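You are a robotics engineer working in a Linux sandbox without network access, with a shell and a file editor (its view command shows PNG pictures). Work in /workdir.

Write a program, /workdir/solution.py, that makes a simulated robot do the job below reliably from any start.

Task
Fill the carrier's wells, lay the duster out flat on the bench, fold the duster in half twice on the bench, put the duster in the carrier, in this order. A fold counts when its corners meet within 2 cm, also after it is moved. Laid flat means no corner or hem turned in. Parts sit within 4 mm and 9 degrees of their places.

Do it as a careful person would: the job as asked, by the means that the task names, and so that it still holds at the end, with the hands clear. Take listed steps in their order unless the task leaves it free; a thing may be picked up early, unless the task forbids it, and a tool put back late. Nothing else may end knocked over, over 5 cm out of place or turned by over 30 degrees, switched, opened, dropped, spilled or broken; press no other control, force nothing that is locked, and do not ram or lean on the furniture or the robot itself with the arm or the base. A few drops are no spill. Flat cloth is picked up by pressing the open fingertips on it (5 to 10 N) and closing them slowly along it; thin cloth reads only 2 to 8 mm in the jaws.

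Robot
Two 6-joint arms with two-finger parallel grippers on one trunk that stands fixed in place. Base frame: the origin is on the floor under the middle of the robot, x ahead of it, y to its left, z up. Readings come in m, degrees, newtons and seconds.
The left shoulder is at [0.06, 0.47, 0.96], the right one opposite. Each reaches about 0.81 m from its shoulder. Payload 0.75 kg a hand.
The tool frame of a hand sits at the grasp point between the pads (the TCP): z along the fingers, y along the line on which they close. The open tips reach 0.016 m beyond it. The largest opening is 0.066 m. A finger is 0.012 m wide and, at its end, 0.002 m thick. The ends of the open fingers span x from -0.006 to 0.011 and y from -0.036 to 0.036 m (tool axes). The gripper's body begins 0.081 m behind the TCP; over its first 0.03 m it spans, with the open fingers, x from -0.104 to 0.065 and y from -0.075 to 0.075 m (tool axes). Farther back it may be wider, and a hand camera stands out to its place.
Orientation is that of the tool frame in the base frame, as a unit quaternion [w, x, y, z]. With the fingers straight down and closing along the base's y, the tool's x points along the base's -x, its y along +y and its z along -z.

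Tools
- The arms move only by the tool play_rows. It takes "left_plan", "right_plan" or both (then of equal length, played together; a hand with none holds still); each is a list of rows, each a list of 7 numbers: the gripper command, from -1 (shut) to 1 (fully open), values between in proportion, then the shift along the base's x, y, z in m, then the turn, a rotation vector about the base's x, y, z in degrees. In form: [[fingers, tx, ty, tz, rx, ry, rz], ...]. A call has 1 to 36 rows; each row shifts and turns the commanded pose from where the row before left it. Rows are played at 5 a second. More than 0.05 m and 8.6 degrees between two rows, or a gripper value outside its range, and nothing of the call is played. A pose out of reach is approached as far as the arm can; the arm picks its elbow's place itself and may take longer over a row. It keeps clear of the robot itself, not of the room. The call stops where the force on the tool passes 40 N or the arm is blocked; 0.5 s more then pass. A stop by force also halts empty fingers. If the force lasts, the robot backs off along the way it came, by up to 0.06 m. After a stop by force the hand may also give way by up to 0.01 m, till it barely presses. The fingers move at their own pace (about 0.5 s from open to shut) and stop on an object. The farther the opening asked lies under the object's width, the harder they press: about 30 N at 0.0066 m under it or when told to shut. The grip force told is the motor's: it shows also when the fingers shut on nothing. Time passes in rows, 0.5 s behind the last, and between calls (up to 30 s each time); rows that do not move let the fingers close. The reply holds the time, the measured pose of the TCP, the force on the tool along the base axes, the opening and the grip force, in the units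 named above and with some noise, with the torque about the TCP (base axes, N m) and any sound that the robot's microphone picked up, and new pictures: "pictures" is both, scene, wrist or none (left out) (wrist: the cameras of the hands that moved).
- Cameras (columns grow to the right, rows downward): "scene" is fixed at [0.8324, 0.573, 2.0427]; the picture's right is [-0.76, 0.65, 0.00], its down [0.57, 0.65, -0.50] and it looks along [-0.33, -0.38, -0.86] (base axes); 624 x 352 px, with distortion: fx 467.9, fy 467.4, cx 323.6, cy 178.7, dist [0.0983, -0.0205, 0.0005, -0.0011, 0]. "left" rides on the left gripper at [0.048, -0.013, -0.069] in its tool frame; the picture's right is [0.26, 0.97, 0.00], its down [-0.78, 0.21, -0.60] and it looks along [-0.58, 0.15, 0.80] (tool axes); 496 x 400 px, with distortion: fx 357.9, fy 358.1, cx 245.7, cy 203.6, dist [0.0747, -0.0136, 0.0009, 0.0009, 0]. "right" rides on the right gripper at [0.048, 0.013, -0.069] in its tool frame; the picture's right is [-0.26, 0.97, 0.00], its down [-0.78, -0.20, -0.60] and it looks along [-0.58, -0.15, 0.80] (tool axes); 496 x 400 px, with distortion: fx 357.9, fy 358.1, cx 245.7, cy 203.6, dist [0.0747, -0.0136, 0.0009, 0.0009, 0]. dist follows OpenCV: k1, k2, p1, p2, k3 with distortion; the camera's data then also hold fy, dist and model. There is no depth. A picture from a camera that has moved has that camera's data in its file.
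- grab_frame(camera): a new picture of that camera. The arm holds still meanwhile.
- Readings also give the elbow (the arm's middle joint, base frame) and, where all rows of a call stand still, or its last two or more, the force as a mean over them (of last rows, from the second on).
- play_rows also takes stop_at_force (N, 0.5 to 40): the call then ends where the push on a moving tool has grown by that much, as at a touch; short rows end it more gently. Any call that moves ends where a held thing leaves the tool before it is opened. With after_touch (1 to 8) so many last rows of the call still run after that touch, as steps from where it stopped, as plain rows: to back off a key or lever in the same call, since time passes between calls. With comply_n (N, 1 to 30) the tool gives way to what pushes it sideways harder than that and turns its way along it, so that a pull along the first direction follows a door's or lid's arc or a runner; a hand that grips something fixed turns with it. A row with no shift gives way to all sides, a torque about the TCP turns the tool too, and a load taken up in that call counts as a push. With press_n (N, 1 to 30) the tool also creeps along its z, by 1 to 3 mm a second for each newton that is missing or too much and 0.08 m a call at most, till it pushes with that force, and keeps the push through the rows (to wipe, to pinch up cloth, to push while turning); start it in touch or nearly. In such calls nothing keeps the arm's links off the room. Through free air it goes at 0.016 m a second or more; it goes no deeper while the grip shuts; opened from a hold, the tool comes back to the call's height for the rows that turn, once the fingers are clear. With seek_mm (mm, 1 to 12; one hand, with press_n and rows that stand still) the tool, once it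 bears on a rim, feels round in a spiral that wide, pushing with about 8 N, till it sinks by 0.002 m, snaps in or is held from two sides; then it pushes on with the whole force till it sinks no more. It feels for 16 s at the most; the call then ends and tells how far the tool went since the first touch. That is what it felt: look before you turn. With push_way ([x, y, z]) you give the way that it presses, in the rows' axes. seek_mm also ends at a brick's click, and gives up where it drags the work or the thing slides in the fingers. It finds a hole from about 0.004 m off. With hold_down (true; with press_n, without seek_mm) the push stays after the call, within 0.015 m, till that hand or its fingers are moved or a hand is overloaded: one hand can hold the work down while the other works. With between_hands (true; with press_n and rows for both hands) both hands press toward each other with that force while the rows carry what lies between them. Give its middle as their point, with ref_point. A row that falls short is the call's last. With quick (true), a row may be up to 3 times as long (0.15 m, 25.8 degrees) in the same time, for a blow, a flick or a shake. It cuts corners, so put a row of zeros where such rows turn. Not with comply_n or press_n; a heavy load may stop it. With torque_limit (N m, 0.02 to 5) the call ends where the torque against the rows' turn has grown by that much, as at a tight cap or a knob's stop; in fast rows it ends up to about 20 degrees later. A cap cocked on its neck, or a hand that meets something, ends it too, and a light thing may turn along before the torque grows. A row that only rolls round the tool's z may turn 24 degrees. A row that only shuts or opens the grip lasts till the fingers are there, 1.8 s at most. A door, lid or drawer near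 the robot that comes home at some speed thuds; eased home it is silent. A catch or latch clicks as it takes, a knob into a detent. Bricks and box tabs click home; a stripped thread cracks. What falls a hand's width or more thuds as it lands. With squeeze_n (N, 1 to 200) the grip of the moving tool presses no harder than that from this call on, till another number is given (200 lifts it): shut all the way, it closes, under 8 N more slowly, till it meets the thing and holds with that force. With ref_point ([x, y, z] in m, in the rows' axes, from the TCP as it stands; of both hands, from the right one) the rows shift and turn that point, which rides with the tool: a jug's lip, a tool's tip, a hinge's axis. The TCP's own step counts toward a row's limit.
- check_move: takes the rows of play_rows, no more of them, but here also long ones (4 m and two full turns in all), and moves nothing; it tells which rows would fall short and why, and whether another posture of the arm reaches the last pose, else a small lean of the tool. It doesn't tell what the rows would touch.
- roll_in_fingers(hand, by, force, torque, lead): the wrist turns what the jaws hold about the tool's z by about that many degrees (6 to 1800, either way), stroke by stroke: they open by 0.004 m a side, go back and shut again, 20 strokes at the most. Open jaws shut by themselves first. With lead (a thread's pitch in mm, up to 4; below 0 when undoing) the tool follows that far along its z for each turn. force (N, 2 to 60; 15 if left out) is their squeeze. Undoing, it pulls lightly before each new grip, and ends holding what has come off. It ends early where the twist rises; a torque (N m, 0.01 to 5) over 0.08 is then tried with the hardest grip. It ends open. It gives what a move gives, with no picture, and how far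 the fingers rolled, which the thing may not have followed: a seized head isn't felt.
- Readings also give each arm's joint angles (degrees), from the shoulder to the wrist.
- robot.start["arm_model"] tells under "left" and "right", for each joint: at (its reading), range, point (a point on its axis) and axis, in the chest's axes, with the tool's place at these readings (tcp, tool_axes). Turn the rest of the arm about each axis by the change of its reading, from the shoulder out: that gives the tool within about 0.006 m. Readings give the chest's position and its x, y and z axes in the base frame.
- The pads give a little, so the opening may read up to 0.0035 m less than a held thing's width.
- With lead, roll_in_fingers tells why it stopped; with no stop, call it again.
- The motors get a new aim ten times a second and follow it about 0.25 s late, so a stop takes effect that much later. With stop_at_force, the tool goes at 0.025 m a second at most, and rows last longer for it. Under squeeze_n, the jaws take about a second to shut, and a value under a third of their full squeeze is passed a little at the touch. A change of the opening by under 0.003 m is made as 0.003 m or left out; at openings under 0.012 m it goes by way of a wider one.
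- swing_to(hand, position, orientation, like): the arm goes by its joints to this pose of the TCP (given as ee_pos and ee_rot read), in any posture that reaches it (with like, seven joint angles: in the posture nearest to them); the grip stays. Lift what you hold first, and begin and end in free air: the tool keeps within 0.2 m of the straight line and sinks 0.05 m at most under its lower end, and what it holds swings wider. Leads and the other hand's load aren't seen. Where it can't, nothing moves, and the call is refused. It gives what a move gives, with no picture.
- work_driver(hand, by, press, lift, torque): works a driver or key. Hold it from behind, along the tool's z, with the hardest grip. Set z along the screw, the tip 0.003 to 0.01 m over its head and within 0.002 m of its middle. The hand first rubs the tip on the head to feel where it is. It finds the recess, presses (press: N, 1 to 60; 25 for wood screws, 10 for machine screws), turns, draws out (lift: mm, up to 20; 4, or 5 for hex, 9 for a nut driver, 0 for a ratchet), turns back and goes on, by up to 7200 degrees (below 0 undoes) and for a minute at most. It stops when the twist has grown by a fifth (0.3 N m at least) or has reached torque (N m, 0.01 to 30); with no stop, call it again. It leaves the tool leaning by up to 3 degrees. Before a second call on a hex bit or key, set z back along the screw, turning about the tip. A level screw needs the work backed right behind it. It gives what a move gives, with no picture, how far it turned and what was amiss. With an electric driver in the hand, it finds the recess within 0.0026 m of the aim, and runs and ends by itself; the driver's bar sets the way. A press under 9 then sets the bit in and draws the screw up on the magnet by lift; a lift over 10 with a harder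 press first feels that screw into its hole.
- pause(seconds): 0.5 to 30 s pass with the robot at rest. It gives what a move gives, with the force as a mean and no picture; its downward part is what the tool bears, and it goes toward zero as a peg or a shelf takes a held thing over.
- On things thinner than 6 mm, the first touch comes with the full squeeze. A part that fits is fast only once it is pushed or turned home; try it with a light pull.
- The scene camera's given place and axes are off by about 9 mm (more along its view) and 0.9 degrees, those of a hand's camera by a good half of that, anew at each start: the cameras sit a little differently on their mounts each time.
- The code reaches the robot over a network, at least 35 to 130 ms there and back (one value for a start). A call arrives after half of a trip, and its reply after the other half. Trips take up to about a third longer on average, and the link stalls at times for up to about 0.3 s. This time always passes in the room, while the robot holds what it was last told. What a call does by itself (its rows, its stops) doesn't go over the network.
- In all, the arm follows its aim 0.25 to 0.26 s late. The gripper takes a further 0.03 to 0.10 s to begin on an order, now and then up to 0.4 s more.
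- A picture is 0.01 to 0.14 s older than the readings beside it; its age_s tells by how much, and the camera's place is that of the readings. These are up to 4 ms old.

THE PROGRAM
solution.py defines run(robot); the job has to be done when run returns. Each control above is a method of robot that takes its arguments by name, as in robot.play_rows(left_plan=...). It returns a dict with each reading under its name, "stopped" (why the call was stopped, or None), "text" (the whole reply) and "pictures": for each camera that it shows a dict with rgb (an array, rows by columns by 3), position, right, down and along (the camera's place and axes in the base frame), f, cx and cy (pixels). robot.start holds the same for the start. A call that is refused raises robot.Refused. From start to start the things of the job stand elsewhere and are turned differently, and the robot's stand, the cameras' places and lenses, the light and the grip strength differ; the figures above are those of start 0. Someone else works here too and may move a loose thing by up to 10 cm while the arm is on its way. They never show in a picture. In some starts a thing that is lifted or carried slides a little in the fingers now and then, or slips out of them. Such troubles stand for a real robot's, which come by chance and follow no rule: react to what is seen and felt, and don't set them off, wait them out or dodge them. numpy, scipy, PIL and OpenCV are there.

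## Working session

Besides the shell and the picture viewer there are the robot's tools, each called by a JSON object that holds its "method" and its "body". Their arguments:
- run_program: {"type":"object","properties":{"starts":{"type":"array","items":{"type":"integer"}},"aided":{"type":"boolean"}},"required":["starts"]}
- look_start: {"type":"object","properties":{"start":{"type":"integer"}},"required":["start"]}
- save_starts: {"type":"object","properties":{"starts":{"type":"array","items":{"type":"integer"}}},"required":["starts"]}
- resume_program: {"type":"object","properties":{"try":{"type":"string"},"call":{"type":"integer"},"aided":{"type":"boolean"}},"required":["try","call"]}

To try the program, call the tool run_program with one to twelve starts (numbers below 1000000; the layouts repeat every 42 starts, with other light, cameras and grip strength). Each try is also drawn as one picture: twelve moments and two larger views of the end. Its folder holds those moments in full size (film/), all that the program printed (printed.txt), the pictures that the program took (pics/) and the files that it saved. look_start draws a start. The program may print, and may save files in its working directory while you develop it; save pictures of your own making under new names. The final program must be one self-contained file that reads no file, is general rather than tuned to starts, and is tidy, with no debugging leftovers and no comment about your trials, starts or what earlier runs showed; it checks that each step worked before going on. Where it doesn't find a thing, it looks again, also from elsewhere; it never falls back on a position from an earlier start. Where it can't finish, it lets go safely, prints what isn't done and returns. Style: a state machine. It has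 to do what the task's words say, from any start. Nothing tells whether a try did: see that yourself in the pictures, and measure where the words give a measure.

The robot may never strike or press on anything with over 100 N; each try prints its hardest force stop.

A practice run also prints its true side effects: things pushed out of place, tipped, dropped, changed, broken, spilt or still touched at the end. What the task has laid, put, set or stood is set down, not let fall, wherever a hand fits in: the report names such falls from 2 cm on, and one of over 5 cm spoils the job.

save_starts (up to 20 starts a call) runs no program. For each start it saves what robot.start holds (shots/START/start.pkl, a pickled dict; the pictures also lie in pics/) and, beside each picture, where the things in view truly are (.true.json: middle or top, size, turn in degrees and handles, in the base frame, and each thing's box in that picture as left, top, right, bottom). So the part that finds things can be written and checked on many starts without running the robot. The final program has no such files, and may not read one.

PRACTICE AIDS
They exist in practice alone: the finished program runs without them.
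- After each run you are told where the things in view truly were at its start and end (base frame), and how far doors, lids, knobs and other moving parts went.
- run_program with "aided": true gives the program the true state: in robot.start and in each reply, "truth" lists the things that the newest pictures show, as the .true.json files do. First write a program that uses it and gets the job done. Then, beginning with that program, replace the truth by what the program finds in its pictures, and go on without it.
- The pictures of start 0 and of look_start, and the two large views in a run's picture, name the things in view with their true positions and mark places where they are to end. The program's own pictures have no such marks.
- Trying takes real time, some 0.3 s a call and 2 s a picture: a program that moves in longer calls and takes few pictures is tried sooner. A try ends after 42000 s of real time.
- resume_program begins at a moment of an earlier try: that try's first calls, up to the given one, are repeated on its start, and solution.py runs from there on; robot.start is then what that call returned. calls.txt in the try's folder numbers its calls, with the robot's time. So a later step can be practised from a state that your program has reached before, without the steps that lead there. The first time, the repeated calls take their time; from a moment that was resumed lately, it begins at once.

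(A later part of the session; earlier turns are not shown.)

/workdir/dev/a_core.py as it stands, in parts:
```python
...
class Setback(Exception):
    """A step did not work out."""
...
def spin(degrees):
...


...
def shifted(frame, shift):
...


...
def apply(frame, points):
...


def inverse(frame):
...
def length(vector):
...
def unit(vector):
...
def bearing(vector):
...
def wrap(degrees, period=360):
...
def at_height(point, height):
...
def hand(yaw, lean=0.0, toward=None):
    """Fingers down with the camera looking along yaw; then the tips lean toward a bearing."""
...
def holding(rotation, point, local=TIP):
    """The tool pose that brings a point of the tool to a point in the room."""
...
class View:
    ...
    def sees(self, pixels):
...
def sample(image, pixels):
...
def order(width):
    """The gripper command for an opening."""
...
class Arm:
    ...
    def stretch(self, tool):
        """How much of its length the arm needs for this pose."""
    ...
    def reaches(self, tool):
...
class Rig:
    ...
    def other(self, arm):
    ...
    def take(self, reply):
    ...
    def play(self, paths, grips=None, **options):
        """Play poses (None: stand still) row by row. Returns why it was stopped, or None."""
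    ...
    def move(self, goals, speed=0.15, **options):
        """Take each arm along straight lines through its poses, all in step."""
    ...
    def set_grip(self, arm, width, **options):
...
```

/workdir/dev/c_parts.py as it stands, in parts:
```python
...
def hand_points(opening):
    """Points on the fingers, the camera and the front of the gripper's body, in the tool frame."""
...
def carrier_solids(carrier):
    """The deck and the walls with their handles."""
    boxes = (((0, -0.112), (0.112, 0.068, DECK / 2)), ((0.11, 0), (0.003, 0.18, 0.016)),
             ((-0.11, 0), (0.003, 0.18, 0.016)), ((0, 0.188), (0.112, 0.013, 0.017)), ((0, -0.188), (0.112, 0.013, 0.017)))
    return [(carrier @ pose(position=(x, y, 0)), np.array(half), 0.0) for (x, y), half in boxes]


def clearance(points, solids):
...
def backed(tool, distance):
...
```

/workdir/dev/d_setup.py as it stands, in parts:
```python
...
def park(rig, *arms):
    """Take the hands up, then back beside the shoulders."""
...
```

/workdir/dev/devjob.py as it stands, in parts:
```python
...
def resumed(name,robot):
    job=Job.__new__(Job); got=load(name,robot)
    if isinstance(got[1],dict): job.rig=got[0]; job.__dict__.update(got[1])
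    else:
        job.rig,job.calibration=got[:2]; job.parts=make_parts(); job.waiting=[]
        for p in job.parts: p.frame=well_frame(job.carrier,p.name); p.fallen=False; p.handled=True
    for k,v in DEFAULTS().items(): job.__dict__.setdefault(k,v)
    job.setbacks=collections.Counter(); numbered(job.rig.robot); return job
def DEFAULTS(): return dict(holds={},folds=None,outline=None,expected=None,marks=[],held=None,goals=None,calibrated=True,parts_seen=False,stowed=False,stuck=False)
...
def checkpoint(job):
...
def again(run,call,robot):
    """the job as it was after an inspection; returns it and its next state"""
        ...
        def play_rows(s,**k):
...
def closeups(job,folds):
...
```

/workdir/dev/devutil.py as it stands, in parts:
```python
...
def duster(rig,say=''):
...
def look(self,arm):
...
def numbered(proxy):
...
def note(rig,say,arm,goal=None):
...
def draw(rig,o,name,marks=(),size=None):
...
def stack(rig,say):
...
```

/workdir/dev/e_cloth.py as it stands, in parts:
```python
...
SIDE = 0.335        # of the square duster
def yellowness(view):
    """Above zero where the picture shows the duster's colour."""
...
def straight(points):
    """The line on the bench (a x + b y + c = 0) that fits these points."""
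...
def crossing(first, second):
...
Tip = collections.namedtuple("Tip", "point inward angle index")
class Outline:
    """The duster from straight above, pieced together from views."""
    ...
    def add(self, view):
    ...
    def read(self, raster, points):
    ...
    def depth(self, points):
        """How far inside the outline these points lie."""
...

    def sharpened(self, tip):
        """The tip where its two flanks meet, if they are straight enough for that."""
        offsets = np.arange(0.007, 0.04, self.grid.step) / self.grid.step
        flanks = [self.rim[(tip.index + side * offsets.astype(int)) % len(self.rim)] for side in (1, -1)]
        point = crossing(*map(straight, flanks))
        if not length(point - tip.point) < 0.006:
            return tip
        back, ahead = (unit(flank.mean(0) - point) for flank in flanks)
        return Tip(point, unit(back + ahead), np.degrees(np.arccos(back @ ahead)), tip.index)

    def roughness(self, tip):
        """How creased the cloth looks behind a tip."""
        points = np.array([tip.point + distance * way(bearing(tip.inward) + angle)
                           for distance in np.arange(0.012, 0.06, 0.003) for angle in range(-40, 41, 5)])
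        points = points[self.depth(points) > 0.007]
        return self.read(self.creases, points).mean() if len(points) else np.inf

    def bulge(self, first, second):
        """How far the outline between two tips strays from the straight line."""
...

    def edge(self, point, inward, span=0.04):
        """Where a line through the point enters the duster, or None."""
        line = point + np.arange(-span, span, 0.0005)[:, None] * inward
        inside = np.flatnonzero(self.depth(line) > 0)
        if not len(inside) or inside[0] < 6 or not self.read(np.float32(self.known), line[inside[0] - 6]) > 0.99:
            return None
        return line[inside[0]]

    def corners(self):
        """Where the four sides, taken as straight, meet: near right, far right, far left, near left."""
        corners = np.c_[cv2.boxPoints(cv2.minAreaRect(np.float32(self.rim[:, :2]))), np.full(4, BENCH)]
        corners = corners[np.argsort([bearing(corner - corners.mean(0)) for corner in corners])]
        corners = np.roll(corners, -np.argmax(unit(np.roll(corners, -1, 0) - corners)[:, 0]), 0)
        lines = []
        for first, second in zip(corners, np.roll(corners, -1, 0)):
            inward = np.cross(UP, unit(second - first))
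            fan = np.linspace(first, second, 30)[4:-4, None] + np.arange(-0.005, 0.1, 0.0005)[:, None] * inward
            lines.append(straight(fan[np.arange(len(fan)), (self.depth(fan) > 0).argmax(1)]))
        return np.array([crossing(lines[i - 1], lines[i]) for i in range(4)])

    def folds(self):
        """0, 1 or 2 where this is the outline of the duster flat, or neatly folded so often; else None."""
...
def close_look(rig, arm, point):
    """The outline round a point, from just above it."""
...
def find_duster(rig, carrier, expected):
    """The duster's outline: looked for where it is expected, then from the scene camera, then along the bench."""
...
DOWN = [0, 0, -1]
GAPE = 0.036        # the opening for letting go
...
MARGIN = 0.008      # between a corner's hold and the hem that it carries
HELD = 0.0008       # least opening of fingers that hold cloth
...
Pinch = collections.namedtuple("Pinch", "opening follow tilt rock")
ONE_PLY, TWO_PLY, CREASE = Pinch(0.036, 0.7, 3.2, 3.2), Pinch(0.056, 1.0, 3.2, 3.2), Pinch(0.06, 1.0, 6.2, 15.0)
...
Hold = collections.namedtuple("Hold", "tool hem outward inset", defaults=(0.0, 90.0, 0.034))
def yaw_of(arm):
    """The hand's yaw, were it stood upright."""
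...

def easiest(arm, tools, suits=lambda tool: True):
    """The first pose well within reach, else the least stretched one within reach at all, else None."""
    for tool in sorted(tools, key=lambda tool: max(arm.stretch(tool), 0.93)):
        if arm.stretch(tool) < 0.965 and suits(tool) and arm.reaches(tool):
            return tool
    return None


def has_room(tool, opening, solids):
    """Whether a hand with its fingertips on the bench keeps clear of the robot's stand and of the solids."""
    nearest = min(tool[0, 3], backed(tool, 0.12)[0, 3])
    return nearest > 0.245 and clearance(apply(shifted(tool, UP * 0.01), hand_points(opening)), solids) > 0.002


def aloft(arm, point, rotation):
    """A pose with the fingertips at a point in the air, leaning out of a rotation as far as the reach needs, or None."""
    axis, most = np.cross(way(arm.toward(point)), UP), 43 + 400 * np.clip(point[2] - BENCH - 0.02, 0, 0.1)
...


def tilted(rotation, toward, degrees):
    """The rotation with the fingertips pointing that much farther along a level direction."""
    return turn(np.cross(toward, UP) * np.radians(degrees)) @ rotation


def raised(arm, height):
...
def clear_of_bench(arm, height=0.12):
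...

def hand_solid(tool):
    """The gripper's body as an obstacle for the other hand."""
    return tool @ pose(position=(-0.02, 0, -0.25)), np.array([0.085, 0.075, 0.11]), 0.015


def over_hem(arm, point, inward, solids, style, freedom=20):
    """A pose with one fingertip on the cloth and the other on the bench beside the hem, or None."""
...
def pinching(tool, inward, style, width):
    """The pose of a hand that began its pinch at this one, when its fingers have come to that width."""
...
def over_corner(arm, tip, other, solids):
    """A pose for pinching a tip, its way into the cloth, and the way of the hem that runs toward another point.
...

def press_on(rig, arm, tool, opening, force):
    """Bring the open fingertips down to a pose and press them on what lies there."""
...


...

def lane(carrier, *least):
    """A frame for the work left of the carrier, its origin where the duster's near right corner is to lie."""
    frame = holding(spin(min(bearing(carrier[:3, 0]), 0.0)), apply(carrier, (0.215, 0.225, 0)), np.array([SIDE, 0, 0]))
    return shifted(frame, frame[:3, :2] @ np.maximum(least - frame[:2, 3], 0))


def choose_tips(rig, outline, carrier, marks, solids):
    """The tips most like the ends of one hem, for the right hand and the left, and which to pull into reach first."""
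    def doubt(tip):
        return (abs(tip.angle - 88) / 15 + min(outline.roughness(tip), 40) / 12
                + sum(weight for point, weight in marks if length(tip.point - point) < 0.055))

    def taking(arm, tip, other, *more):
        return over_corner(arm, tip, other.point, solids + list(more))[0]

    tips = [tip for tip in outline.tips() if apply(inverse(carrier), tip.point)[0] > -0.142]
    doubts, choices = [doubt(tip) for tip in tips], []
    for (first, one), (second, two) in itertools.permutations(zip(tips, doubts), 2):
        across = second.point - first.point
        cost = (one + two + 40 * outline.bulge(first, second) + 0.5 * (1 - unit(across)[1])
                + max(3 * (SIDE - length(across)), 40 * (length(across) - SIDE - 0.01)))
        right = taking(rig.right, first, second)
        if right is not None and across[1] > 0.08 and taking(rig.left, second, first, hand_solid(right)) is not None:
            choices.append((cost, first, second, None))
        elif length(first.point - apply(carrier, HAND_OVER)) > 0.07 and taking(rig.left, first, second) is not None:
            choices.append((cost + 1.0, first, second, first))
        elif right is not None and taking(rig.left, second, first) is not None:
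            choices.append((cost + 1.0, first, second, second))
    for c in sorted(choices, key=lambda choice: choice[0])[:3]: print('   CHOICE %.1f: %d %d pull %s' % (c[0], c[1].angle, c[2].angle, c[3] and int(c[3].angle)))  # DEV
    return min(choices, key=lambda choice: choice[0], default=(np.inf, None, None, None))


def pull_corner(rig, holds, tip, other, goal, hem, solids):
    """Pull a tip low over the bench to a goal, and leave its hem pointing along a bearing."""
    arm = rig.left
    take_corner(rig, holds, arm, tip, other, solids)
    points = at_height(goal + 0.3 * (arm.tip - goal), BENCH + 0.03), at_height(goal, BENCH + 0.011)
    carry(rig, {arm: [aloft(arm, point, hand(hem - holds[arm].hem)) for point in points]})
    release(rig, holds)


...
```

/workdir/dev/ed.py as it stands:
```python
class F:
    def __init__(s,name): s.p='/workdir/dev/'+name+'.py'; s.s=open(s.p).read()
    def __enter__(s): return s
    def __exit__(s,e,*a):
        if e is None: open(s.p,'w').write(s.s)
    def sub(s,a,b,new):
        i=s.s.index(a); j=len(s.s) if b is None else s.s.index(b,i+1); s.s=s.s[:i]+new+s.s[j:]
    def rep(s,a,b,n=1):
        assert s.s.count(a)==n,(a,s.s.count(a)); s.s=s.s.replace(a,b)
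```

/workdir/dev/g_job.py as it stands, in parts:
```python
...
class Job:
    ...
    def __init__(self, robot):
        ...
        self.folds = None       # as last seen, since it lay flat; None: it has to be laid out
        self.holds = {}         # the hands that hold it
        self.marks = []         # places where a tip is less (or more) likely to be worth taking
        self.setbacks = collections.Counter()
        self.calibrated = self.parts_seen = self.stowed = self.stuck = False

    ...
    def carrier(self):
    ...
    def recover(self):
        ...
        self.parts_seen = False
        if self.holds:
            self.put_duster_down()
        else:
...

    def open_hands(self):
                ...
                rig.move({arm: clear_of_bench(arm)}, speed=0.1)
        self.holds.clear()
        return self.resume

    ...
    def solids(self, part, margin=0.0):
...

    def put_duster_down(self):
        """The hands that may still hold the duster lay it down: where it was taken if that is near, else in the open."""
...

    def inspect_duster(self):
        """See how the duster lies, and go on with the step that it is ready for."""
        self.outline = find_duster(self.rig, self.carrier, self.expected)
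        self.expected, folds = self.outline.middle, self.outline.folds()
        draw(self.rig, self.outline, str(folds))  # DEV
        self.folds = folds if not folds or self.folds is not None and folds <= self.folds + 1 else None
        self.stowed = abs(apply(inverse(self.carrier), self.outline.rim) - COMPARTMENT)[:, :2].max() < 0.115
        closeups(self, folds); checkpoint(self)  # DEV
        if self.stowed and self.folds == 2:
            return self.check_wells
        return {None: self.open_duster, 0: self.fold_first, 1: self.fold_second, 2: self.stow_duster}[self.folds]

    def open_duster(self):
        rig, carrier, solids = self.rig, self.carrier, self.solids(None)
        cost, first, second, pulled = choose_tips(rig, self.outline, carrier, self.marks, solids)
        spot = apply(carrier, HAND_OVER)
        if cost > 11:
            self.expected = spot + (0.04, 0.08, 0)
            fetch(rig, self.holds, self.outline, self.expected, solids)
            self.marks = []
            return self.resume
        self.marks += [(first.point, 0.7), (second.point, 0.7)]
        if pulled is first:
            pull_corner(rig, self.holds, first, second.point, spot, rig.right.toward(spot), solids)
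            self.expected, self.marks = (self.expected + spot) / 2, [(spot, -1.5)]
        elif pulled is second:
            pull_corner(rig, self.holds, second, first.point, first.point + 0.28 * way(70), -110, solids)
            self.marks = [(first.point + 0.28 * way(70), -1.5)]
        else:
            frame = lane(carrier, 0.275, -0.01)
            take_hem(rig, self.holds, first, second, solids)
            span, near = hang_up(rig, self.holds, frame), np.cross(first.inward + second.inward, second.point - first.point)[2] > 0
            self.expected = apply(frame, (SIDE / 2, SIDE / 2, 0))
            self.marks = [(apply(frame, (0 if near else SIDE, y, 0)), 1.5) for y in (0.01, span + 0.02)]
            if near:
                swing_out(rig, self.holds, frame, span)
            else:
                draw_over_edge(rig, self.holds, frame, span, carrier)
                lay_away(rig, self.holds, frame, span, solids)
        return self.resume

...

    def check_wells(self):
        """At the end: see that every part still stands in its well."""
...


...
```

```bash
cd /workdir/dev; cp e_cloth.py old/e_cloth_c11a.py; cp g_job.py old/g_job_c11a.py; cat > /tmp/e.py <<'E'
from ed import F
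with F('c_parts') as f:
    f.sub('    boxes = (((0, -0.112)','    return [(carrier','''    boxes = [((0, -0.112), (0.112, 0.068, DECK / 2))]
    for side in (1, -1):
        boxes += [((side * 0.11, 0), (0.003, 0.18, 0.016)), ((0, side * 0.178), (0.112, 0.003, 0.016)),
                  ((0, side * 0.188), (0.055, 0.013, 0.017))]
''')
with F('e_cloth') as f:
    f.sub('    def sharpened','    def roughness','''    def sharpened(self, tip):
        """The tip where its two flanks meet, if they are straight enough for that."""
        for first, last in ((0.014, 0.07), (0.007, 0.04)):
            offsets = np.arange(first / self.grid.step, last / self.grid.step).astype(int)
            flanks = [self.rim[(tip.index + side * offsets) % len(self.rim)] for side in (1, -1)]
            lines = [straight(flank) for flank in flanks]
            point, bent = crossing(*lines), max((flank[:, :2] @ line[:2]).std() for flank, line in zip(flanks, lines))
            if length(point - tip.point) < 0.85 * first and bent < 0.0012:
                back, ahead = (unit(flank.mean(0) - point) for flank in flanks)
                return Tip(point, unit(back + ahead), np.degrees(np.arccos(back @ ahead)), tip.index)
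        return tip

''')
    f.sub('    def edge(','    def corners','''    def offset(self, point, inward, half=0.008):
        """How far inward of a point the duster begins, along a short stretch of its edge; NaN if that is not seen."""
        offsets, found = np.arange(-0.05, 0.05, 0.0005), []
        for aside in np.arange(-half, half, 0.002):
            line = point + aside * np.cross(UP, inward) + offsets[:, None] * inward
            entry = (self.depth(line) > 0).argmax()
            if entry >= 6 and self.read(np.float32(self.known), line[entry - 6]) > 0.99:
                found.append(offsets[entry])
        return np.median(found) if len(found) > 2 else np.nan

''')
    f.sub('def has_room','def aloft','''def has_room(tool, opening, solids):
    """Whether a hand with its fingertips near the bench keeps clear of the robot's stand and of the solids."""
    points = apply(tool, hand_points(opening))
    points[:, 2] = np.maximum(points[:, 2], BENCH + 0.005)
    return min(tool[0, 3], backed(tool, 0.12)[0, 3]) > 0.245 and clearance(points, solids) > 0.003


''')
    f.rep('def easiest(arm, tools, suits=lambda tool: True):','def easiest(arm, tools, suits=lambda tool: True, easy=0.93):')
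    f.rep('max(arm.stretch(tool), 0.93)','max(arm.stretch(tool), easy)')
    f.sub('def aloft','def tilted','''def aloft(arm, point, rotation, easy=0.93):
    """A pose with the fingertips at a point, leaning out of a rotation as far as the reach needs, or None."""
    most = 43 + 400 * np.clip(point[2] - BENCH - 0.02, 0, 0.1)
    tools = [holding(tilted(rotation, way(arm.toward(point)), lean), point) for lean in (*np.arange(0, most, 2.5), -10, -20, -30)]
    return easiest(arm, tools, lambda tool: tool[2, 2] < -np.cos(np.radians(most)), easy)


''')
    f.sub('def press_on(',None,'''def lane(carrier, *least):
    """A frame for the work left of the carrier, its origin where the duster's near right corner is to lie."""
    frame = holding(spin(min(bearing(carrier[:3, 0]), 0.0)), apply(carrier, (0.215, 0.228, 0)), np.array([SIDE, 0, 0]))
    return shifted(frame, frame[:3, :2] @ np.maximum(least - frame[:2, 3], 0))


class ClothHands:
    """What the hands can do with the duster. Each step raises a Setback where it fails."""

    def __init__(self, rig):
        self.rig, self.left, self.right = rig, rig.left, rig.right
        self.holds = {}
        self.carrier, self.solids = None, []

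    def press_on(self, arm, tool, opening, force):
        """Bring the fingertips down to a pose and press them on what lies there."""
        if tool is None:
            raise Setback("a place on the duster is out of reach")
        rig = self.rig
        rig.move({arm: [shifted(tool, UP * 0.08), shifted(tool, UP * 0.045)]}, grips={arm: order(opening)}, squeeze_n=200)
        rig.move({arm: shifted(tool, UP * 0.025)}, speed=0.08)
        rig.move({arm: shifted(tool, UP * 0.009)}, speed=0.06)
        if length(gap(arm.tool, shifted(tool, UP * 0.009))[3:]) > 0.012:
            raise Setback("the hand did not get to the duster")
        rig.play({arm: [None] * 6}, press_n=force, push_way=DOWN)

    def slide(self, arm, tools, opening):
        """Press on the duster at the first pose and slide it, with all its layers, to the last."""
        if any(tool is None for tool in tools):
            raise Setback("a place is out of reach")
        self.press_on(arm, tools[0], opening, 3)
        if tools[1:]:
            lows = [apply(tool, hand_points(opening))[:, 2].min() for tool in (arm.tool, *tools[1:])]
            self.rig.move({arm: [shifted(tool, UP * (lows[0] - low)) for tool, low in zip(tools[1:], lows[1:])]},
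                          speed=0.05, press_n=3, push_way=DOWN)
            note(self.rig, 'SLID', arm, tools[-1])  # DEV
        self.rig.move({arm: raised(arm, 0.05)}, speed=0.1)

    def pinch(self, arm, tool, inward, style):
        """Gather the cloth between the pressed fingertips and lift it; if none is caught, smooth it out again."""
        rig = self.rig
        self.press_on(arm, tool, style.opening, 7)
        widths = np.r_[np.arange(style.opening, 0.006, -0.005), 0, 0]
        tools = [pinching(tool, inward, style, max(width, 0.004)) for width in widths]
        rows = [np.r_[order(width), step[3:], np.degrees(step[:3])].tolist()
                for width, step in zip(widths[1:], map(gap, tools, tools[1:]))]
        rig.take(rig.robot.play_rows(**{arm.side + "_plan": rows}, press_n=7, push_way=DOWN))
        arm.grip = -1.0
        if rig.reply["stopped"]:
            rig.set_grip(arm, 0)
        rig.move({arm: shifted(arm.tool, UP * 0.025)}, speed=0.08)
        note(rig, 'PINCH', arm)  # DEV
        if arm.width >= HELD + 0.0003:
            return True
        rig.move({arm: shifted(tool, 0.012 * (UP + inward))}, speed=0.08)
        self.stroke({arm: -inward})
        return False

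    def carry(self, goals, speed=0.2):
        """Take the hands that hold the duster through their poses (with no speed, one a row), and see that it came along."""
        if any(tool is None for tools in goals.values() for tool in tools):
            raise Setback("a place is out of reach")
        widths = {arm: arm.width for arm in goals}
        if speed is None:
            self.rig.play(goals, quick=True)
        else:
            self.rig.move(goals, speed)
        for arm, tools in goals.items():
            note(self.rig, 'carried', arm, tools[-1])  # DEV
            if arm.width < HELD <= widths[arm]:
                raise Setback("the duster slipped out of the fingers")
            if length(gap(arm.tool, tools[-1])[3:]) > 0.04:
                raise Setback("a hand that carries the duster was held up")

    def stroke(self, ways):
        """Open the fingers, stroke the hem outward with the inner ones and lift them off."""
        self.rig.play({arm: [None] * 3 for arm in ways}, dict.fromkeys(ways, order(GAPE)))
        strokes = {}
        for arm, outward in ways.items():
            rotation = tilted(hand(yaw_of(arm)), outward, 8)
            tools = (aloft(arm, arm.tip + out * outward - UP * 0.003, rotation, 0.95) for out in np.linspace(0.012, 0.044, 9))
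            tools = list(itertools.takewhile(lambda tool: tool is not None and has_room(tool, GAPE, self.solids), tools))
            strokes[arm] = [tools[0], tools[-1]] if tools else [arm.tool] * 2
        self.rig.move(strokes, speed=0.08)
        self.rig.move({arm: clear_of_bench(arm) for arm in ways})

    def release(self):
        self.stroke({arm: way(yaw_of(arm) + hold.outward) for arm, hold in self.holds.items()})
        self.holds.clear()

    def put_down(self):
        """Lay down what may still be held: where it was taken if that is near, else in the open."""
        holds = self.holds
        park(self.rig, *(arm for arm in self.rig.arms if arm not in holds))
        if all(arm.tip[2] < BENCH + 0.15 for arm in holds):
            tools = {arm: hold.tool if length(gap(arm.tool, hold.tool)[3:]) < 0.12 else arm.tool for arm, hold in holds.items()}
            self.rig.move({arm: shifted(tool, UP * (0.012 - clearance(apply(tool, hand_points(GAPE)), self.solids)))
                           for arm, tool in tools.items()}, speed=0.1)
            self.release()
        elif len(holds) == 1:
            self.trail_out(*holds)
        else:
            self.lay_away(min(length(self.left.tip - self.right.tip), 0.3))

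    # -------- one hand on a crumpled duster

    def dragging(self, tip, goal, inward):
        """Poses for dragging a tip to a goal with the left hand's fingertips, or None."""
        arm, turned = self.left, wrap(bearing(inward) - bearing(tip.inward))
        points = np.linspace(tip.point + 0.018 * tip.inward, goal + 0.018 * inward, 5)
        yaws = arm.toward(points[2]) + np.linspace(-0.5, 0.5, 5) * np.clip(turned, -100, 100)
        tools = [aloft(arm, point, hand(yaw)) for point, yaw in zip(points, yaws)]
        return tools if all(tool is not None and has_room(tool, 0, self.solids) for tool in tools) else None

    def smooth(self, outline):
        """Where the duster lies open but slack, drag the corner that is farthest from its place. Returns whether it did."""
        tips, corners = outline.tips(), outline.corners()
        if outline.area < 0.8 * SIDE ** 2 or len(tips) < 4:
            return False
        tips = [min(tips, key=lambda tip: length(tip.point - corner)) for corner in corners]
        points = np.array([tip.point for tip in tips])
        opposite = np.roll(points, 2, 0)
        sides = [unit(np.roll(points, step, 0) - opposite) for step in (1, -1)]
        diagonal = unit(sides[0] + sides[1])
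        goals = opposite + (np.sqrt(2) * SIDE + 0.006) * diagonal
        slack = 2 * SIDE - length(points - np.roll(points, 1, 0)) - length(points - np.roll(points, -1, 0))
        worst = np.argmax(slack + length(goals - points))
        tools = self.dragging(tips[worst], goals[worst], -diagonal[worst])
        print('   SMOOTH', slack, length(goals - points), [int(t.angle) for t in tips], tools is None)  # DEV
        if max(tip.angle for tip in tips) > 115 or tools is None:
            return False
        self.slide(self.left, tools, 0)
        return True

    def fetch(self, outline):
        """Pinch the duster's top layer and lift it, so that it falls open, and trail it out. Returns where it was let go."""
        spots = outline.grid.points(BENCH)[::5, ::5][outline.mask[::5, ::5]]
        depths = outline.depth(spots)
        spots = spots[depths > min(0.022, 0.8 * depths.max())]
        for arm, spot in itertools.product(self.rig.arms, spots[np.argsort(spots @ way(np.random.uniform(-45, 45)))]):
            tool = aloft(arm, spot, hand(arm.toward(spot)))
            if tool is not None and has_room(tool, OPENING, self.solids):
                break
        else:
            raise Setback("the duster is out of reach")
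        park(self.rig, self.rig.other(arm))
        closing = unit(at_height(tool[:3, 1], 0))
        if not any(self.pinch(arm, tool, closing, Pinch(opening, 0, 0, 0)) for opening in (0.022, 0.035, OPENING)):
            raise Setback("the fingers got no hold of the duster")
        self.holds[arm] = Hold(arm.tool)
        self.carry({arm: [clear_of_bench(arm, 0.3)]})
        return self.trail_out(arm)

    def trail_out(self, arm):
        """Lay the duster that hangs from one hand down in a line, its lowest corner first. Returns where it was let go."""
        frame = lane(self.carrier, 0.275, -0.01)
        legs = (((0.06, 0.12, 0.5), (-0.05, 0.08, 0.5), (0.03, 0.1, 0.3), (0.22, 0.19, 0.1), (0.37, 0.26, 0.025))
                if arm is self.left else ((0.16, 0.12, 0.42), (0.14, 0.11, 0.2), (0.06, 0.04, 0.025)))
        self.carry({arm: [aloft(arm, point, hand(arm.toward(point))) for point in apply(frame, legs)]})
        self.release()
        return apply(frame, legs[-1])

    # -------- both hands on a hem

    def take_corner(self, arm, tip, other, solids):
        """Look at a tip closely and pinch it by the hem that runs toward another point."""
        for _ in range(3):
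            outline = close_look(self.rig, arm, tip.point + 0.02 * tip.inward)
            near = [seen for seen in outline.tips() if length(seen.point - tip.point) < 0.05]
            if not near:
                draw(self.rig, outline, 'lost')  # DEV
                raise Setback("the duster's corner is no longer where it was seen")
            tip = outline.sharpened(min(near, key=lambda seen: length(seen.point - tip.point) + seen.angle / 2000))
            tool, inward, along = over_corner(arm, tip, other, solids)
            draw(self.rig, outline, 'tip', [] if tool is None else apply(tool, [TIP + [0, s * GAPE / 2, 0] for s in (1, -1)]))  # DEV
            if self.pinch(arm, tool, inward, ONE_PLY):
                yaw = yaw_of(arm)
                self.holds[arm] = Hold(arm.tool, bearing(along) - yaw, bearing(-inward) - yaw, 0.024 + 0.004 * (inward @ along))
                return
        raise Setback("the fingers got no hold of the duster")

    def take_hem(self, first, second):
        """The right hand takes one tip, then the left hand the other."""
        park(self.rig, self.left)
        self.take_corner(self.right, first, second.point, self.solids)
        self.take_corner(self.left, second, first.point, self.solids + [hand_solid(self.right.tool, 0.02)])
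        self.carry({arm: [raised(arm, 0.07)] for arm in self.holds})

    @property
    def whole_hem(self):
        """The distance of hands that hold a whole hem between them."""
        return SIDE - sum(hold.inset for hold in self.holds.values())

    def hem_poses(self, frame, span, legs):
        """Poses of the hands that carry a hem along the frame. A leg is (x, height) or (x, height, lean, toward)."""
        goals, apart = {}, np.clip(400 * (0.26 - span), 0, 35)      # on a short hem the hands lean away from each other
        for arm, y, side in ((self.right, 0.0, 1), (self.left, span, -1)):
            ahead, goals[arm] = bearing(frame[:3, 0]), []
            for x, z, lean, toward in ((*leg, apart, 90)[:4] for leg in legs):
                rotation = hand(ahead + side * 90 - self.holds[arm].hem, lean, ahead + side * toward)
                goals[arm].append(aloft(arm, apply(frame, (x, y + self.holds[self.right].inset, z)), rotation))
        return goals

    def carry_hem(self, frame, span, legs, speed=0.2):
        self.carry(self.hem_poses(frame, span, legs), speed)

    def put_hem(self, frame, span):
        """Set the held hem down along the frame's y axis, drawn straight, so that its corners fall outward."""
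        self.carry_hem(frame, span, [(MARGIN + 0.02, 0.04, 25, 90)], speed=0.1)
        self.carry_hem(shifted(frame, -0.006 * frame[:3, 1]), span + 0.012, [(MARGIN, 0.014, 25, 90)], speed=0.06)
        self.release()

    def hang_up(self):
        """Lift the hem and draw the hands apart, to its length or until it is taut. Returns their distance."""
        left, right, pulls = self.left, self.right, []
        span = min(length(left.tip - right.tip) - 0.003, self.whole_hem)
        self.carry_hem(lane(self.carrier, 0.275, -0.01), span, [(0.07, 0.38)])
        away = unit(at_height(left.tip - right.tip, 0))
        while span < self.whole_hem - 0.01 and len(pulls) < 20:
            before = length(left.tip - right.tip)
            self.carry({left: [shifted(left.tool, away * 0.012)]}, speed=0.08)
            pulls.append((right.force - left.force) @ away / 2)
            span = length(left.tip - right.tip)
            if span - before < 0.006 or pulls[-1] - pulls[0] > 2.5:
                return span - 0.008
        return self.whole_hem

    def draw_over_edge(self, frame, span):
        """Lower the hanging duster before the bench and draw it over the edge, till its lower hem lies at the frame's origin."""
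        before = apply(inverse(frame) @ self.carrier, [(-0.185, 0.25, 0), (-0.185, 0.55, 0)])[:, 0].min()
        self.carry_hem(frame, span, [(before, 0.38), (before, 0.3)])
        self.carry_hem(frame, span, [(-0.02, 0.28), (0.09, 0.23), (0.17, 0.175)], speed=0.15)
        self.carry_hem(frame, span, [(0.2, 0.16)], speed=0.06)

    def lay_away(self, span):
        """Lay the hanging duster out from the bench's edge on, and let go as far away as the right hand reaches."""
        frame = lane(self.carrier, 0.28, -0.01)
        self.draw_over_edge(frame, span)
        ends = itertools.product(np.arange(0.32, 0.15, -0.01), np.arange(0.015, 0.05, 0.01))
        for reach, height in sorted(ends, key=lambda end: end[1] - 0.5 * end[0]):
            last = self.hem_poses(frame, span, [(reach, height)])[self.right][0]
            if last is not None and has_room(last, GAPE, self.solids):
                break
        print('   LAY span %.3f release at %.3f %.3f' % (span, reach, height))  # DEV
        self.carry_hem(frame, span, [(reach - 0.02, 0.09), (reach, height)], speed=0.15)
        self.release()

    def swing_out(self, span):
        """Swing the hanging duster out, so that its far hem lands beyond the hands' reach, and draw it straight."""
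        frame = lane(self.carrier, 0.275, -0.01)
        for reach in np.arange(0.31, 0.15, -0.01):
            if self.hem_poses(frame, span, [(reach + 0.005, 0.365)])[self.right][0] is not None:
                break
        print('   SWING span %.3f reach %.3f' % (span, reach))  # DEV
        legs = [(reach - short, height) for short, height in
                ((0.27, 0.365), (0.18, 0.365), (0.09, 0.365), (0, 0.365), (0, 0.345), (0.025, 0.245), (0.07, 0.16), (0.09, 0.14))]
        self.carry_hem(frame, span, legs[:1])
        self.rig.take(self.rig.robot.pause(seconds=2.0))
        self.carry_hem(frame, span, legs[1:], speed=None)
        self.carry_hem(frame, span, [(0.09, 0.085)], speed=0.12)
        self.put_hem(frame, span)

    # -------- folding

    def lower_corner(self, arm, expected, ahead, across):
        """The corner that lies on the bench, seen from the hand above it; NaN while the carried cloth hides it."""
        outline = Outline(expected, 0.09, 0.001).add(self.rig.look(arm))
        hem = outline.offset(expected + 0.03 * across, ahead, 0.012)
        flank = outline.offset(expected + (np.nan_to_num(hem) + 0.012) * ahead, across, 0.007)
        draw(self.rig, outline, 'hem', [expected]); print('   CORNER %s %.3f %.3f' % (arm.side, hem, flank))  # DEV
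        return expected + hem * ahead + flank * across

    def fold_square(self):
        """Lay the held duster's lower half anew, and bring the held hem back onto the corners that are seen lying there."""
        frame, span = lane(self.carrier, 0.3, 0.03), self.whole_hem
        ahead, across = frame[:3, 0], frame[:3, 1]
        self.draw_over_edge(frame, span)
        for legs in ([(0.15, 0.125, 20), (0.065, 0.07, 45)], [(0.04, 0.06, 45)], [(0.015, 0.055, 45)]):
            self.carry_hem(frame, span, [(*leg, 145) for leg in legs], speed=0.1)
            right = self.lower_corner(self.right, apply(frame, (0, 0, 0)), ahead, across)
            left = self.lower_corner(self.left, apply(frame, (0, SIDE, 0)), ahead, -across)
            if np.isfinite(left + right).all():
                middle = np.array([0.002, SIDE / 2 - 0.002, 0])
                self.put_hem(holding(spin(bearing(left - right) - 90), (left + right) / 2, middle), span)
                return
        raise Setback("the duster's lower corners are not seen")

    def edge_point(self, arm, corner, along, inward, distance):
        """From close by: the point of the folded duster's edge that lies this far along it from a corner."""
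        outline = close_look(self.rig, arm, corner + 0.04 * along + 0.015 * inward)
        point = corner + (distance + np.nan_to_num(outline.offset(corner + 0.03 * inward, along))) * along
        offset = outline.offset(point, inward)
        print('   EDGE %.4f %.4f' % ((point - corner) @ along - distance, offset))  # DEV
        if np.isnan(offset):
            raise Setback("the duster's edge is no longer where it was seen")
        return point + offset * inward

    def take_edge(self, arm, point, inward, style):
        """Pinch all layers at an edge of the folded duster, lift them and see that none has stayed behind."""
        tool = over_hem(arm, point, inward, self.solids, style)
        if not self.pinch(arm, tool, inward, style):
            raise Setback("the fingers got no hold of the duster")
        self.holds[arm] = Hold(tool, outward=bearing(-inward) - bearing(tool[:3, 1]) + 90)
        self.carry_edge(arm, point, inward, [(0.075, 0.068, style.rock - 3)], speed=0.08)
        view = self.rig.look(arm)
        pixels = view.pixels([point + inset * inward + offset * np.cross(UP, inward)
                              for inset in (0.008, 0.012, 0.016) for offset in np.arange(-0.06, 0.06, 0.003)])
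        cloth = sample(yellowness(view), pixels[view.sees(pixels)]) > 0
        if cloth.sum() > 0.4 * len(cloth) + 2:
            raise Setback("the fingers did not get all layers")

    def carry_edge(self, arm, origin, inward, legs, speed=0.1):
        """Take a held edge along a line. A leg is (distance, height, lean of the fingertips along the line)."""
        hold = self.holds[arm]
        level = hand(bearing(-inward) - hold.outward, -np.degrees(np.arcsin(hold.tool[2, 0])))
        self.carry({arm: [aloft(arm, origin + distance * inward + UP * height, tilted(level, inward, lean))
                          for distance, height, lean in legs]}, speed)

    def fold_strip(self, corners):
        """With the left hand, bring the strip's right end onto its left end."""
        arm, along = self.left, unit(corners[3] - corners[0])
        ahead = np.cross(along, UP)
        left = self.edge_point(arm, corners[3], ahead, -along, 0.066)
        right = self.edge_point(arm, corners[0], ahead, along, 0.07)
        self.take_edge(arm, right, along, TWO_PLY)
        legs = [(0.12 - length(left - right), 0.08, -30), (-0.16, 0.078, -45), (-0.1, 0.064, -35), (-0.072, 0.052, -30)]
        self.carry_edge(arm, left, along, legs)
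        self.carry_edge(arm, left, along, [(-0.038, 0.018, -30)], speed=0.05)
        self.stroke({arm: along})
        self.holds.clear()

    # -------- putting the folded duster away

    def shift_packet(self, arm, corners, goal):
        """Slide the folded duster, square to the carrier, till the middle of its crease lies at a goal."""
        inward, behind = np.cross(UP, unit(corners[1] - corners[0])), self.carrier[:3, 1]
        points = np.linspace(corners[:2].mean(0) + 0.035 * inward, goal + 0.035 * behind, 5)
        yaws = np.linspace(bearing(inward), bearing(behind), 5) - 180 * (arm is self.left)
        self.slide(arm, [easiest(arm, [holding(hand(yaw, lean), point) for lean in range(0, 46, 3)],
                                 lambda tool: has_room(tool, OPENING, self.solids)) for point, yaw in zip(points, yaws)], OPENING)

    def loading_place(self):
        """Where the right hand can take the crease beside the carrier, as near its middle line as may be."""
        behind = self.carrier[:3, 1]
        for nearer in np.arange(0, 0.1, 0.01):
            place = apply(self.carrier, (-nearer, 0.238, 0))
            place = place + behind * max(0.0, -0.06 - place[1])
            if over_hem(self.right, place + 0.015 * behind, behind, self.solids, CREASE) is not None:
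                break
        return place

    def stow_packet(self, corners):
        """With the right hand, draw the folded duster by its crease low over the wall, and lay it in the compartment."""
        arm, along, behind = self.right, unit(corners[1] - corners[0]), self.carrier[:3, 1]
        inward, goal = np.cross(UP, along), apply(self.carrier, COMPARTMENT)
        park(self.rig, self.left)
        self.take_edge(arm, self.edge_point(arm, corners[0], along, inward, SIDE / 4), inward, CREASE)
        stack(self.rig, 'taken')  # DEV
        legs = [(0.17, 0.062, 15), (0.11, 0.055, 20), (0.07, 0.03, 20), (0.03, 0.018, 15), (-0.04, 0.017, 3)]
        self.carry_edge(arm, goal, behind, legs, speed=0.07)
        self.rig.set_grip(arm, GAPE)
        self.carry_edge(arm, goal, behind, [(-0.052, 0.022, -10), (-0.066, 0.04, -15), (-0.066, 0.12, -15)], speed=0.08)
        self.holds.clear()
''')
    f.rep('def hand_solid(tool):','def hand_solid(tool, margin):')
    f.rep('0.11]), 0.015','0.11]), margin')
    f.s+='''

class Opener:
    """Chooses, from each new outline, the next move that brings a crumpled or badly folded duster nearer to flat."""

    def __init__(self, hands):
        self.hands = hands
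        self.begin()

    def begin(self, folded=False):
        self.marks = []     # places where a tip is less worth taking
        self.corner = None      # where a tip that was taken for a true corner has been dragged
        self.head = None        # where the hanging duster was let go: the tip farthest from there is a true corner
        self.best, self.fruitless = 0.0, 9 if folded else 0
        self.smoothed, self.swung = 0, False

    def doubts(self, outline, tips):
        """How unlike a true corner each tip is."""
        points = np.array([tip.point for tip in tips]).reshape(-1, 3)
        doubts = np.array([abs(tip.angle - 88) / (15 if tip.angle > 88 else 22) + min(outline.roughness(tip), 40) / 12 for tip in tips])
        for point, weight in self.marks:
            doubts += weight * (length(points - point) < 0.055)
        if self.head is not None and tips:
            doubts += 10 * (length(outline.rim - self.head).max() - length(points - self.head)) - 1.5
        return doubts

    def choose(self, outline):
        """The cost of the tips most like the ends of one hem; these; and how to drag one of them into reach first."""
        hands = self.hands
        meeting = apply(hands.carrier, (0.02, 0.26, 0))     # a spot that both hands reach

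        def taking(arm, tip, other, *more):
            return over_corner(arm, tip, other.point, hands.solids + list(more))[0]

        tips = [tip for tip in outline.tips() if apply(inverse(hands.carrier), tip.point)[0] > -0.142]
        pairs, best = [], (np.inf, None, None, None)
        for (first, one), (second, two) in itertools.permutations(zip(tips, self.doubts(outline, tips)), 2):
            across = second.point - first.point
            pairs.append((one + two + 40 * outline.bulge(first, second) + 0.5 * (1 - unit(across)[1])
                          + max(3 * (SIDE - length(across)), 40 * (length(across) - SIDE - 0.01)), first, second))
        for cost, first, second in sorted(pairs, key=lambda pair: pair[0]):
            if cost > best[0]:
                break
            right = taking(hands.right, first, second)
            if right is not None and second.point[1] - first.point[1] > 0.08 \\
                    and taking(hands.left, second, first, hand_solid(right, 0.035)) is not None:
                return cost, first, second, None
            drags = [(first, meeting)] * (length(first.point - meeting) > 0.07)
            drags += [(second, first.point + 0.29 * way(70))] * (right is not None)
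            for tip, goal in drags:
                tools = hands.dragging(tip, goal, unit(outline.middle - goal)) if cost + 1 < best[0] else None
                if tools is not None:
                    best = cost + 1, first, second, tools
        return best

    def step(self, outline):
        hands = self.hands
        if self.smoothed < 3 and hands.smooth(outline):
            self.smoothed += 1
            return
        if self.best and outline.area > 1.15 * self.best:
            self.fruitless = 0
        self.best, self.smoothed = max(self.best, outline.area), 0
        cost, first, second, drag = self.choose(outline) if self.fruitless < 5 else (np.inf, None, None, None)
        print('   CHOICE %.1f' % cost, first and (int(first.angle), int(second.angle), drag and drag[0][:2, 3]))  # DEV
        if cost > 11:
            self.begin()
            self.head = hands.fetch(outline)
            return
        self.marks, self.head = self.marks + [(first.point, 0.7), (second.point, 0.7)], None
        self.fruitless += 1
        if drag is not None:
            hands.slide(hands.left, drag, 0)
            self.marks = [(apply(drag[-1], TIP), -1.5)]
            return
        self.fruitless += 1
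        hands.take_hem(first, second)
        span = hands.hang_up()
        near_hem = np.cross(first.inward + second.inward, second.point - first.point)[2] > 0
        self.swung = near_hem and not self.swung and cost < 3.5 and span > hands.whole_hem - 0.02
        (hands.swing_out if self.swung else hands.lay_away)(span)
        self.marks = [(at_height(arm.tip, BENCH), 1.5) for arm in hands.rig.arms]
'''
    f.rep("        self.corner = None      # where a tip that was taken for a true corner has been dragged\n","")
    f.rep("[(first, meeting)] * (length(first.point - meeting) > 0.07)","[(first, meeting)] if length(first.point - meeting) > 0.07 else []")
with F('g_job') as f:
    f.sub("        self.holds = {} ","        self.setbacks =","        self.hands = ClothHands(self.rig)\n        self.opener = Opener(self.hands)\n")
    f.rep("        if self.holds:\n            self.put_duster_down()","        if self.hands.holds:\n            self.hands.put_down()")
    f.rep("        self.holds.clear()","        self.hands.holds.clear()")
    f.sub('    def put_duster_down','    def check_wells','''    def inspect_duster(self):
        """See how the duster lies, and go on with the step that it is ready for."""
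        self.hands.carrier, self.hands.solids = self.carrier, self.solids(None)
        self.outline = find_duster(self.rig, self.carrier, self.expected)
        self.expected, folds = self.outline.middle, self.outline.folds()
        draw(self.rig, self.outline, str(folds))  # DEV
        if self.folds is not None:
            self.opener.begin(folded=self.outline.area < 0.4 * SIDE ** 2)
        self.folds = folds if not folds or self.folds is not None and folds <= self.folds + 1 else None
        self.stowed = abs(apply(inverse(self.carrier), self.outline.rim) - COMPARTMENT)[:, :2].max() < 0.115
        closeups(self, folds); checkpoint(self)  # DEV
        if self.stowed and self.folds == 2:
            return self.check_wells
        return {None: self.open_duster, 0: self.fold_first, 1: self.fold_second, 2: self.stow_duster}[self.folds]

    def open_duster(self):
        self.opener.step(self.outline)
        self.expected = apply(lane(self.carrier, 0.275, -0.01), (0.15, 0.15, 0))
        return self.resume

    def fold_first(self):
        tips, corners = self.outline.tips(), self.outline.corners()
        self.hands.take_hem(*(min(tips, key=lambda tip: length(tip.point - corner)) for corner in corners[[0, 3]]))
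        self.hands.fold_square()
        self.expected = at_height((self.rig.left.tip + self.rig.right.tip) / 2, BENCH) + (SIDE / 4, 0, 0)
        return self.resume

    def fold_second(self):
        corners = self.outline.corners()
        self.hands.fold_strip(corners)
        self.expected = (self.expected + corners[2:].mean(0)) / 2
        return self.resume

    def stow_duster(self):
        corners, place, behind = self.outline.corners(), self.hands.loading_place(), self.carrier[:3, 1]
        if length(corners[:2].mean(0) - place) > 0.015:
            self.hands.shift_packet(self.rig.left, corners, place)
            self.expected = place + SIDE / 4 * behind
        else:
            self.hands.stow_packet(corners)
            self.expected = apply(self.carrier, COMPARTMENT)
        return self.resume

''')
with F('devjob') as f:
    f.rep("job.setbacks=collections.Counter(); numbered(job.rig.robot)","job.setbacks=collections.Counter(); numbered(job.rig.robot); renew(job)",2)
    f.s+='''
def renew(job):
    if not hasattr(job,'hands'): job.hands=ClothHands(job.rig); job.opener=Opener(job.hands)
    job.hands.carrier,job.hands.solids=job.carrier,job.solids(None)
'''
E
PYTHONPATH=. python3 /tmp/e.py; python3 -c "import devjob"; cd ..; cat > solution.py <<'E'
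import sys; sys.path.insert(0,'/workdir/dev')
from devjob import *
@guarded
def run(robot):
    job,st=again('139_start21',247,robot); job.patience=10
    job.run(st)
E
cat > dev/s.sh <<'E'
P=${P:-'STACK|STOP|#|TRUE|: [a-z]|one:|Done|CHOICE|SMOOTH|LAY|SWING|PINCH'} W=${W:-125} N=${N:-60} /workdir/dev/shown.sh ${1:-1} ${2:-5} ${3:-0.6} 'top_*.png' 'g*c.png' | sed 's/pairs(01 12 23 30 02 13)//; s/  */ /g; s/ str .*w / w /'
E
chmod +x dev/s.sh
```

```text
(no output)
```

{"method": "resume_program", "body": {"try": "139_start21", "call": 247, "aided": true}}

```text
start 21: the program ran to its end; ended at 1001 s after 298 calls; force stops 0; side effects: none; picture: runs/141_start21/film.png
truly, at the start (base frame, m): screen spray middle [0.56, -0.301, 0.796], turned -95.0 degrees; contact cleaner middle [0.571, -0.172, 0.791], turned -95.0 degrees; dusting brush middle [0.582, -0.047, 0.784], turned -95.0 degrees; heat paste middle [0.554, -0.366, 0.767], turned -95.0 degrees; solder dispenser middle [0.565, -0.237, 0.775], turned -95.0 degrees; fuse pack middle [0.576, -0.107, 0.77], turned -95.0 degrees; duster middle [0.501, 0.265, 0.761], its own corners [[0.476, 0.273, 0.741], [0.418, 0.207, 0.761], [0.625, 0.231, 0.741], [0.544, 0.368, 0.742]], 24% lying open; carrier top [0.38, -0.115, 0.744], turned -93.0 degrees; folded blue t-shirt middle [0.426, -0.588, 0.769], turned -92.0 degrees; folded blue t-shirt middle [0.432, -0.595, 0.749], turned -95.0 degrees
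truly, at the end (base frame, m): screen spray middle [0.436, -0.264, 0.796], turned -59.0 degrees; contact cleaner middle [0.433, -0.327, 0.791], turned -110.0 degrees; dusting brush middle [0.369, -0.26, 0.784], turned -148.0 degrees; heat paste middle [0.365, -0.323, 0.767], turned -100.0 degrees; solder dispenser middle [0.298, -0.257, 0.775], turned -78.0 degrees; fuse pack middle [0.294, -0.318, 0.77], turned -94.0 degrees; duster middle [0.451, 0.21, 0.743], its own corners [[0.271, 0.065, 0.741], [0.315, 0.397, 0.741], [0.573, 0.356, 0.771], [0.591, 0.053, 0.779]], 88% lying open; bench top [0.568, -0.111, 0.74], turned -93.0 degrees; carrier top [0.373, -0.116, 0.744], turned -94.0 degrees; folded blue t-shirt middle [0.426, -0.588, 0.769], turned -92.0 degrees; blue plug middle [0.347, 0.689, 0.746], turned -93.0 degrees; white plug middle [0.347, 0.744, 0.746], turned -93.0 degrees; blue lead middle [0.477, 0.68, 0.743]; white lead middle [0.481, 0.734, 0.743]; yellow plug middle [0.359, 0.798, 0.746], turned -93.0 degrees; house-call carrier middle [0.369, -0.18, 0.757], turned -94.0 degrees
```

```bash
cd /workdir; dev/s.sh
```

```text
== runs/141_start21
247 CHOICE 6.2 (114, 99, array([0.617 , 0.2304]))
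257 TRUE open 0.32 top 0.801 [ 89. 169. 300. 146. 217. 229.] z [ 1. 18. 1. 2.]
257 CHOICE 2.7 (62, 90, None)
266 PINCH r t=516 tip [0.408 0.076 0.767] lean 29 w 2.2 
274 PINCH l t=528 tip [0.603 0.235 0.763] lean 10 w 1.9 
282 LAY span 0.279 release at 0.270 0.025
297 TRUE open 0.91 top 0.769 [333. 303. 309. 333. 450. 453.] z [ 1. 1. 25. 7.]
297 SMOOTH [0.0831 0.0838 0.0193 0.0185] [0.053 0.0711 0.0296 0.0573] [86, 133, 85, 97] False
297 CHOICE 1.4 (86, 97, None)
306 PINCH r t=588 tip [0.281 0.077 0.762] lean 6 w 1.9 
314 PINCH l t=599 tip [0.28 0.357 0.766] lean 3 w 1.9 
316 SWING span 0.279 reach 0.310
334 TRUE open 0.99 top 0.75 [329. 333. 335. 330. 473. 466.] z [6. 7. 5. 4.]
343 PINCH r t=649 tip [0.284 0.077 0.763] lean 6 w 1.9 
351 PINCH l t=660 tip [0.308 0.36 0.765] lean 4 w 1.9 
373 TRUE open 0.52 top 0.751 [335. 11. 338. 7. 340. 332.] z [ 7. 10. 2. 1.]
383 PINCH l t=713 tip [0.355 0.091 0.764] lean 3 w 6.1 
394 TRUE open 0.27 top 0.76 [6. 7. 5. 3. 5. 8.] z [2. 3. 5. 1.]
395 STACK seen max 8 xy 8 [318 391 1] rel [2 2 1] [2 8 2] [-2 2 4]
407 TRUE open 0.27 top 0.758 [7. 9. 5. 3. 5. 9.] z [2. 3. 5. 1.]
408 STACK seen max 9 xy 9 [318 229 1] rel [2 2 1] [2 9 2] [-2 1 4]
419 PINCH r t=773 tip [0.39 0.105 0.768] lean 25 w 10.2 
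422 STACK taken max 17 xy 16 [308 243 1] rel [2 3 1] [1 9 2] [-1 -7 6]
429 TRUE open 0.27 top 0.77 [ 4. 30. 24. 2. 26. 7.] z [ 6. 8. 10. 5.]
430 STACK seen max 30 xy 30 [284 -15 5] rel [1 2 1] [1 6 3] [-11 -21 5]
432 CHOICE inf None
439 PINCH l t=815 tip [ 0.33 -0.061 0.762] lean 10 w 0.0 
449 PINCH l t=833 tip [ 0.331 -0.063 0.766] lean 10 w 2.6 
458 TRUE open 0.33 top 0.783 [ 53. 190. 274. 86. 191. 93.] z [2. 1. 1. 5.]
458 CHOICE 4.3 (102, 112, array([0.4239, 0.2139]))
466 TRUE open 0.32 top 0.778 [ 57. 161. 273. 96. 180. 119.] z [1. 1. 1. 6.]
466 CHOICE 1.9 (98, 86, None)
475 PINCH r t=884 tip [0.421 0.087 0.761] lean 30 w 2.9 
483 PINCH l t=896 tip [0.471 0.321 0.763] lean 3 w 2.2 
490 SWING span 0.283 reach 0.310
506 TRUE open 0.87 top 0.766 [337. 336. 319. 236. 456. 406.] z [4. 4. 1. 4.]
506 SMOOTH [0.082 0.0535 0.0053 0.0337] [0.0491 0.0521 0.0455 0.0346] [86, 82, 89, 93] True
506 CHOICE 2.3 (82, 89, array([ 0.5161, -0.0058]))
516 TRUE open 0.71 top 0.781 [294. 333. 318. 108. 331. 381.] z [1. 4. 1. 4.]
516 CHOICE 3.5 (86, 93, None)
525 PINCH r t=967 tip [0.28 0.073 0.759] lean 3 w 11.2 
533 PINCH l t=979 tip [0.302 0.334 0.766] lean 3 w 1.9 
540 LAY span 0.279 release at 0.270 0.025
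545 Not done: the duster is not laid flat and folded twice; the duster is not in the carrier.
```

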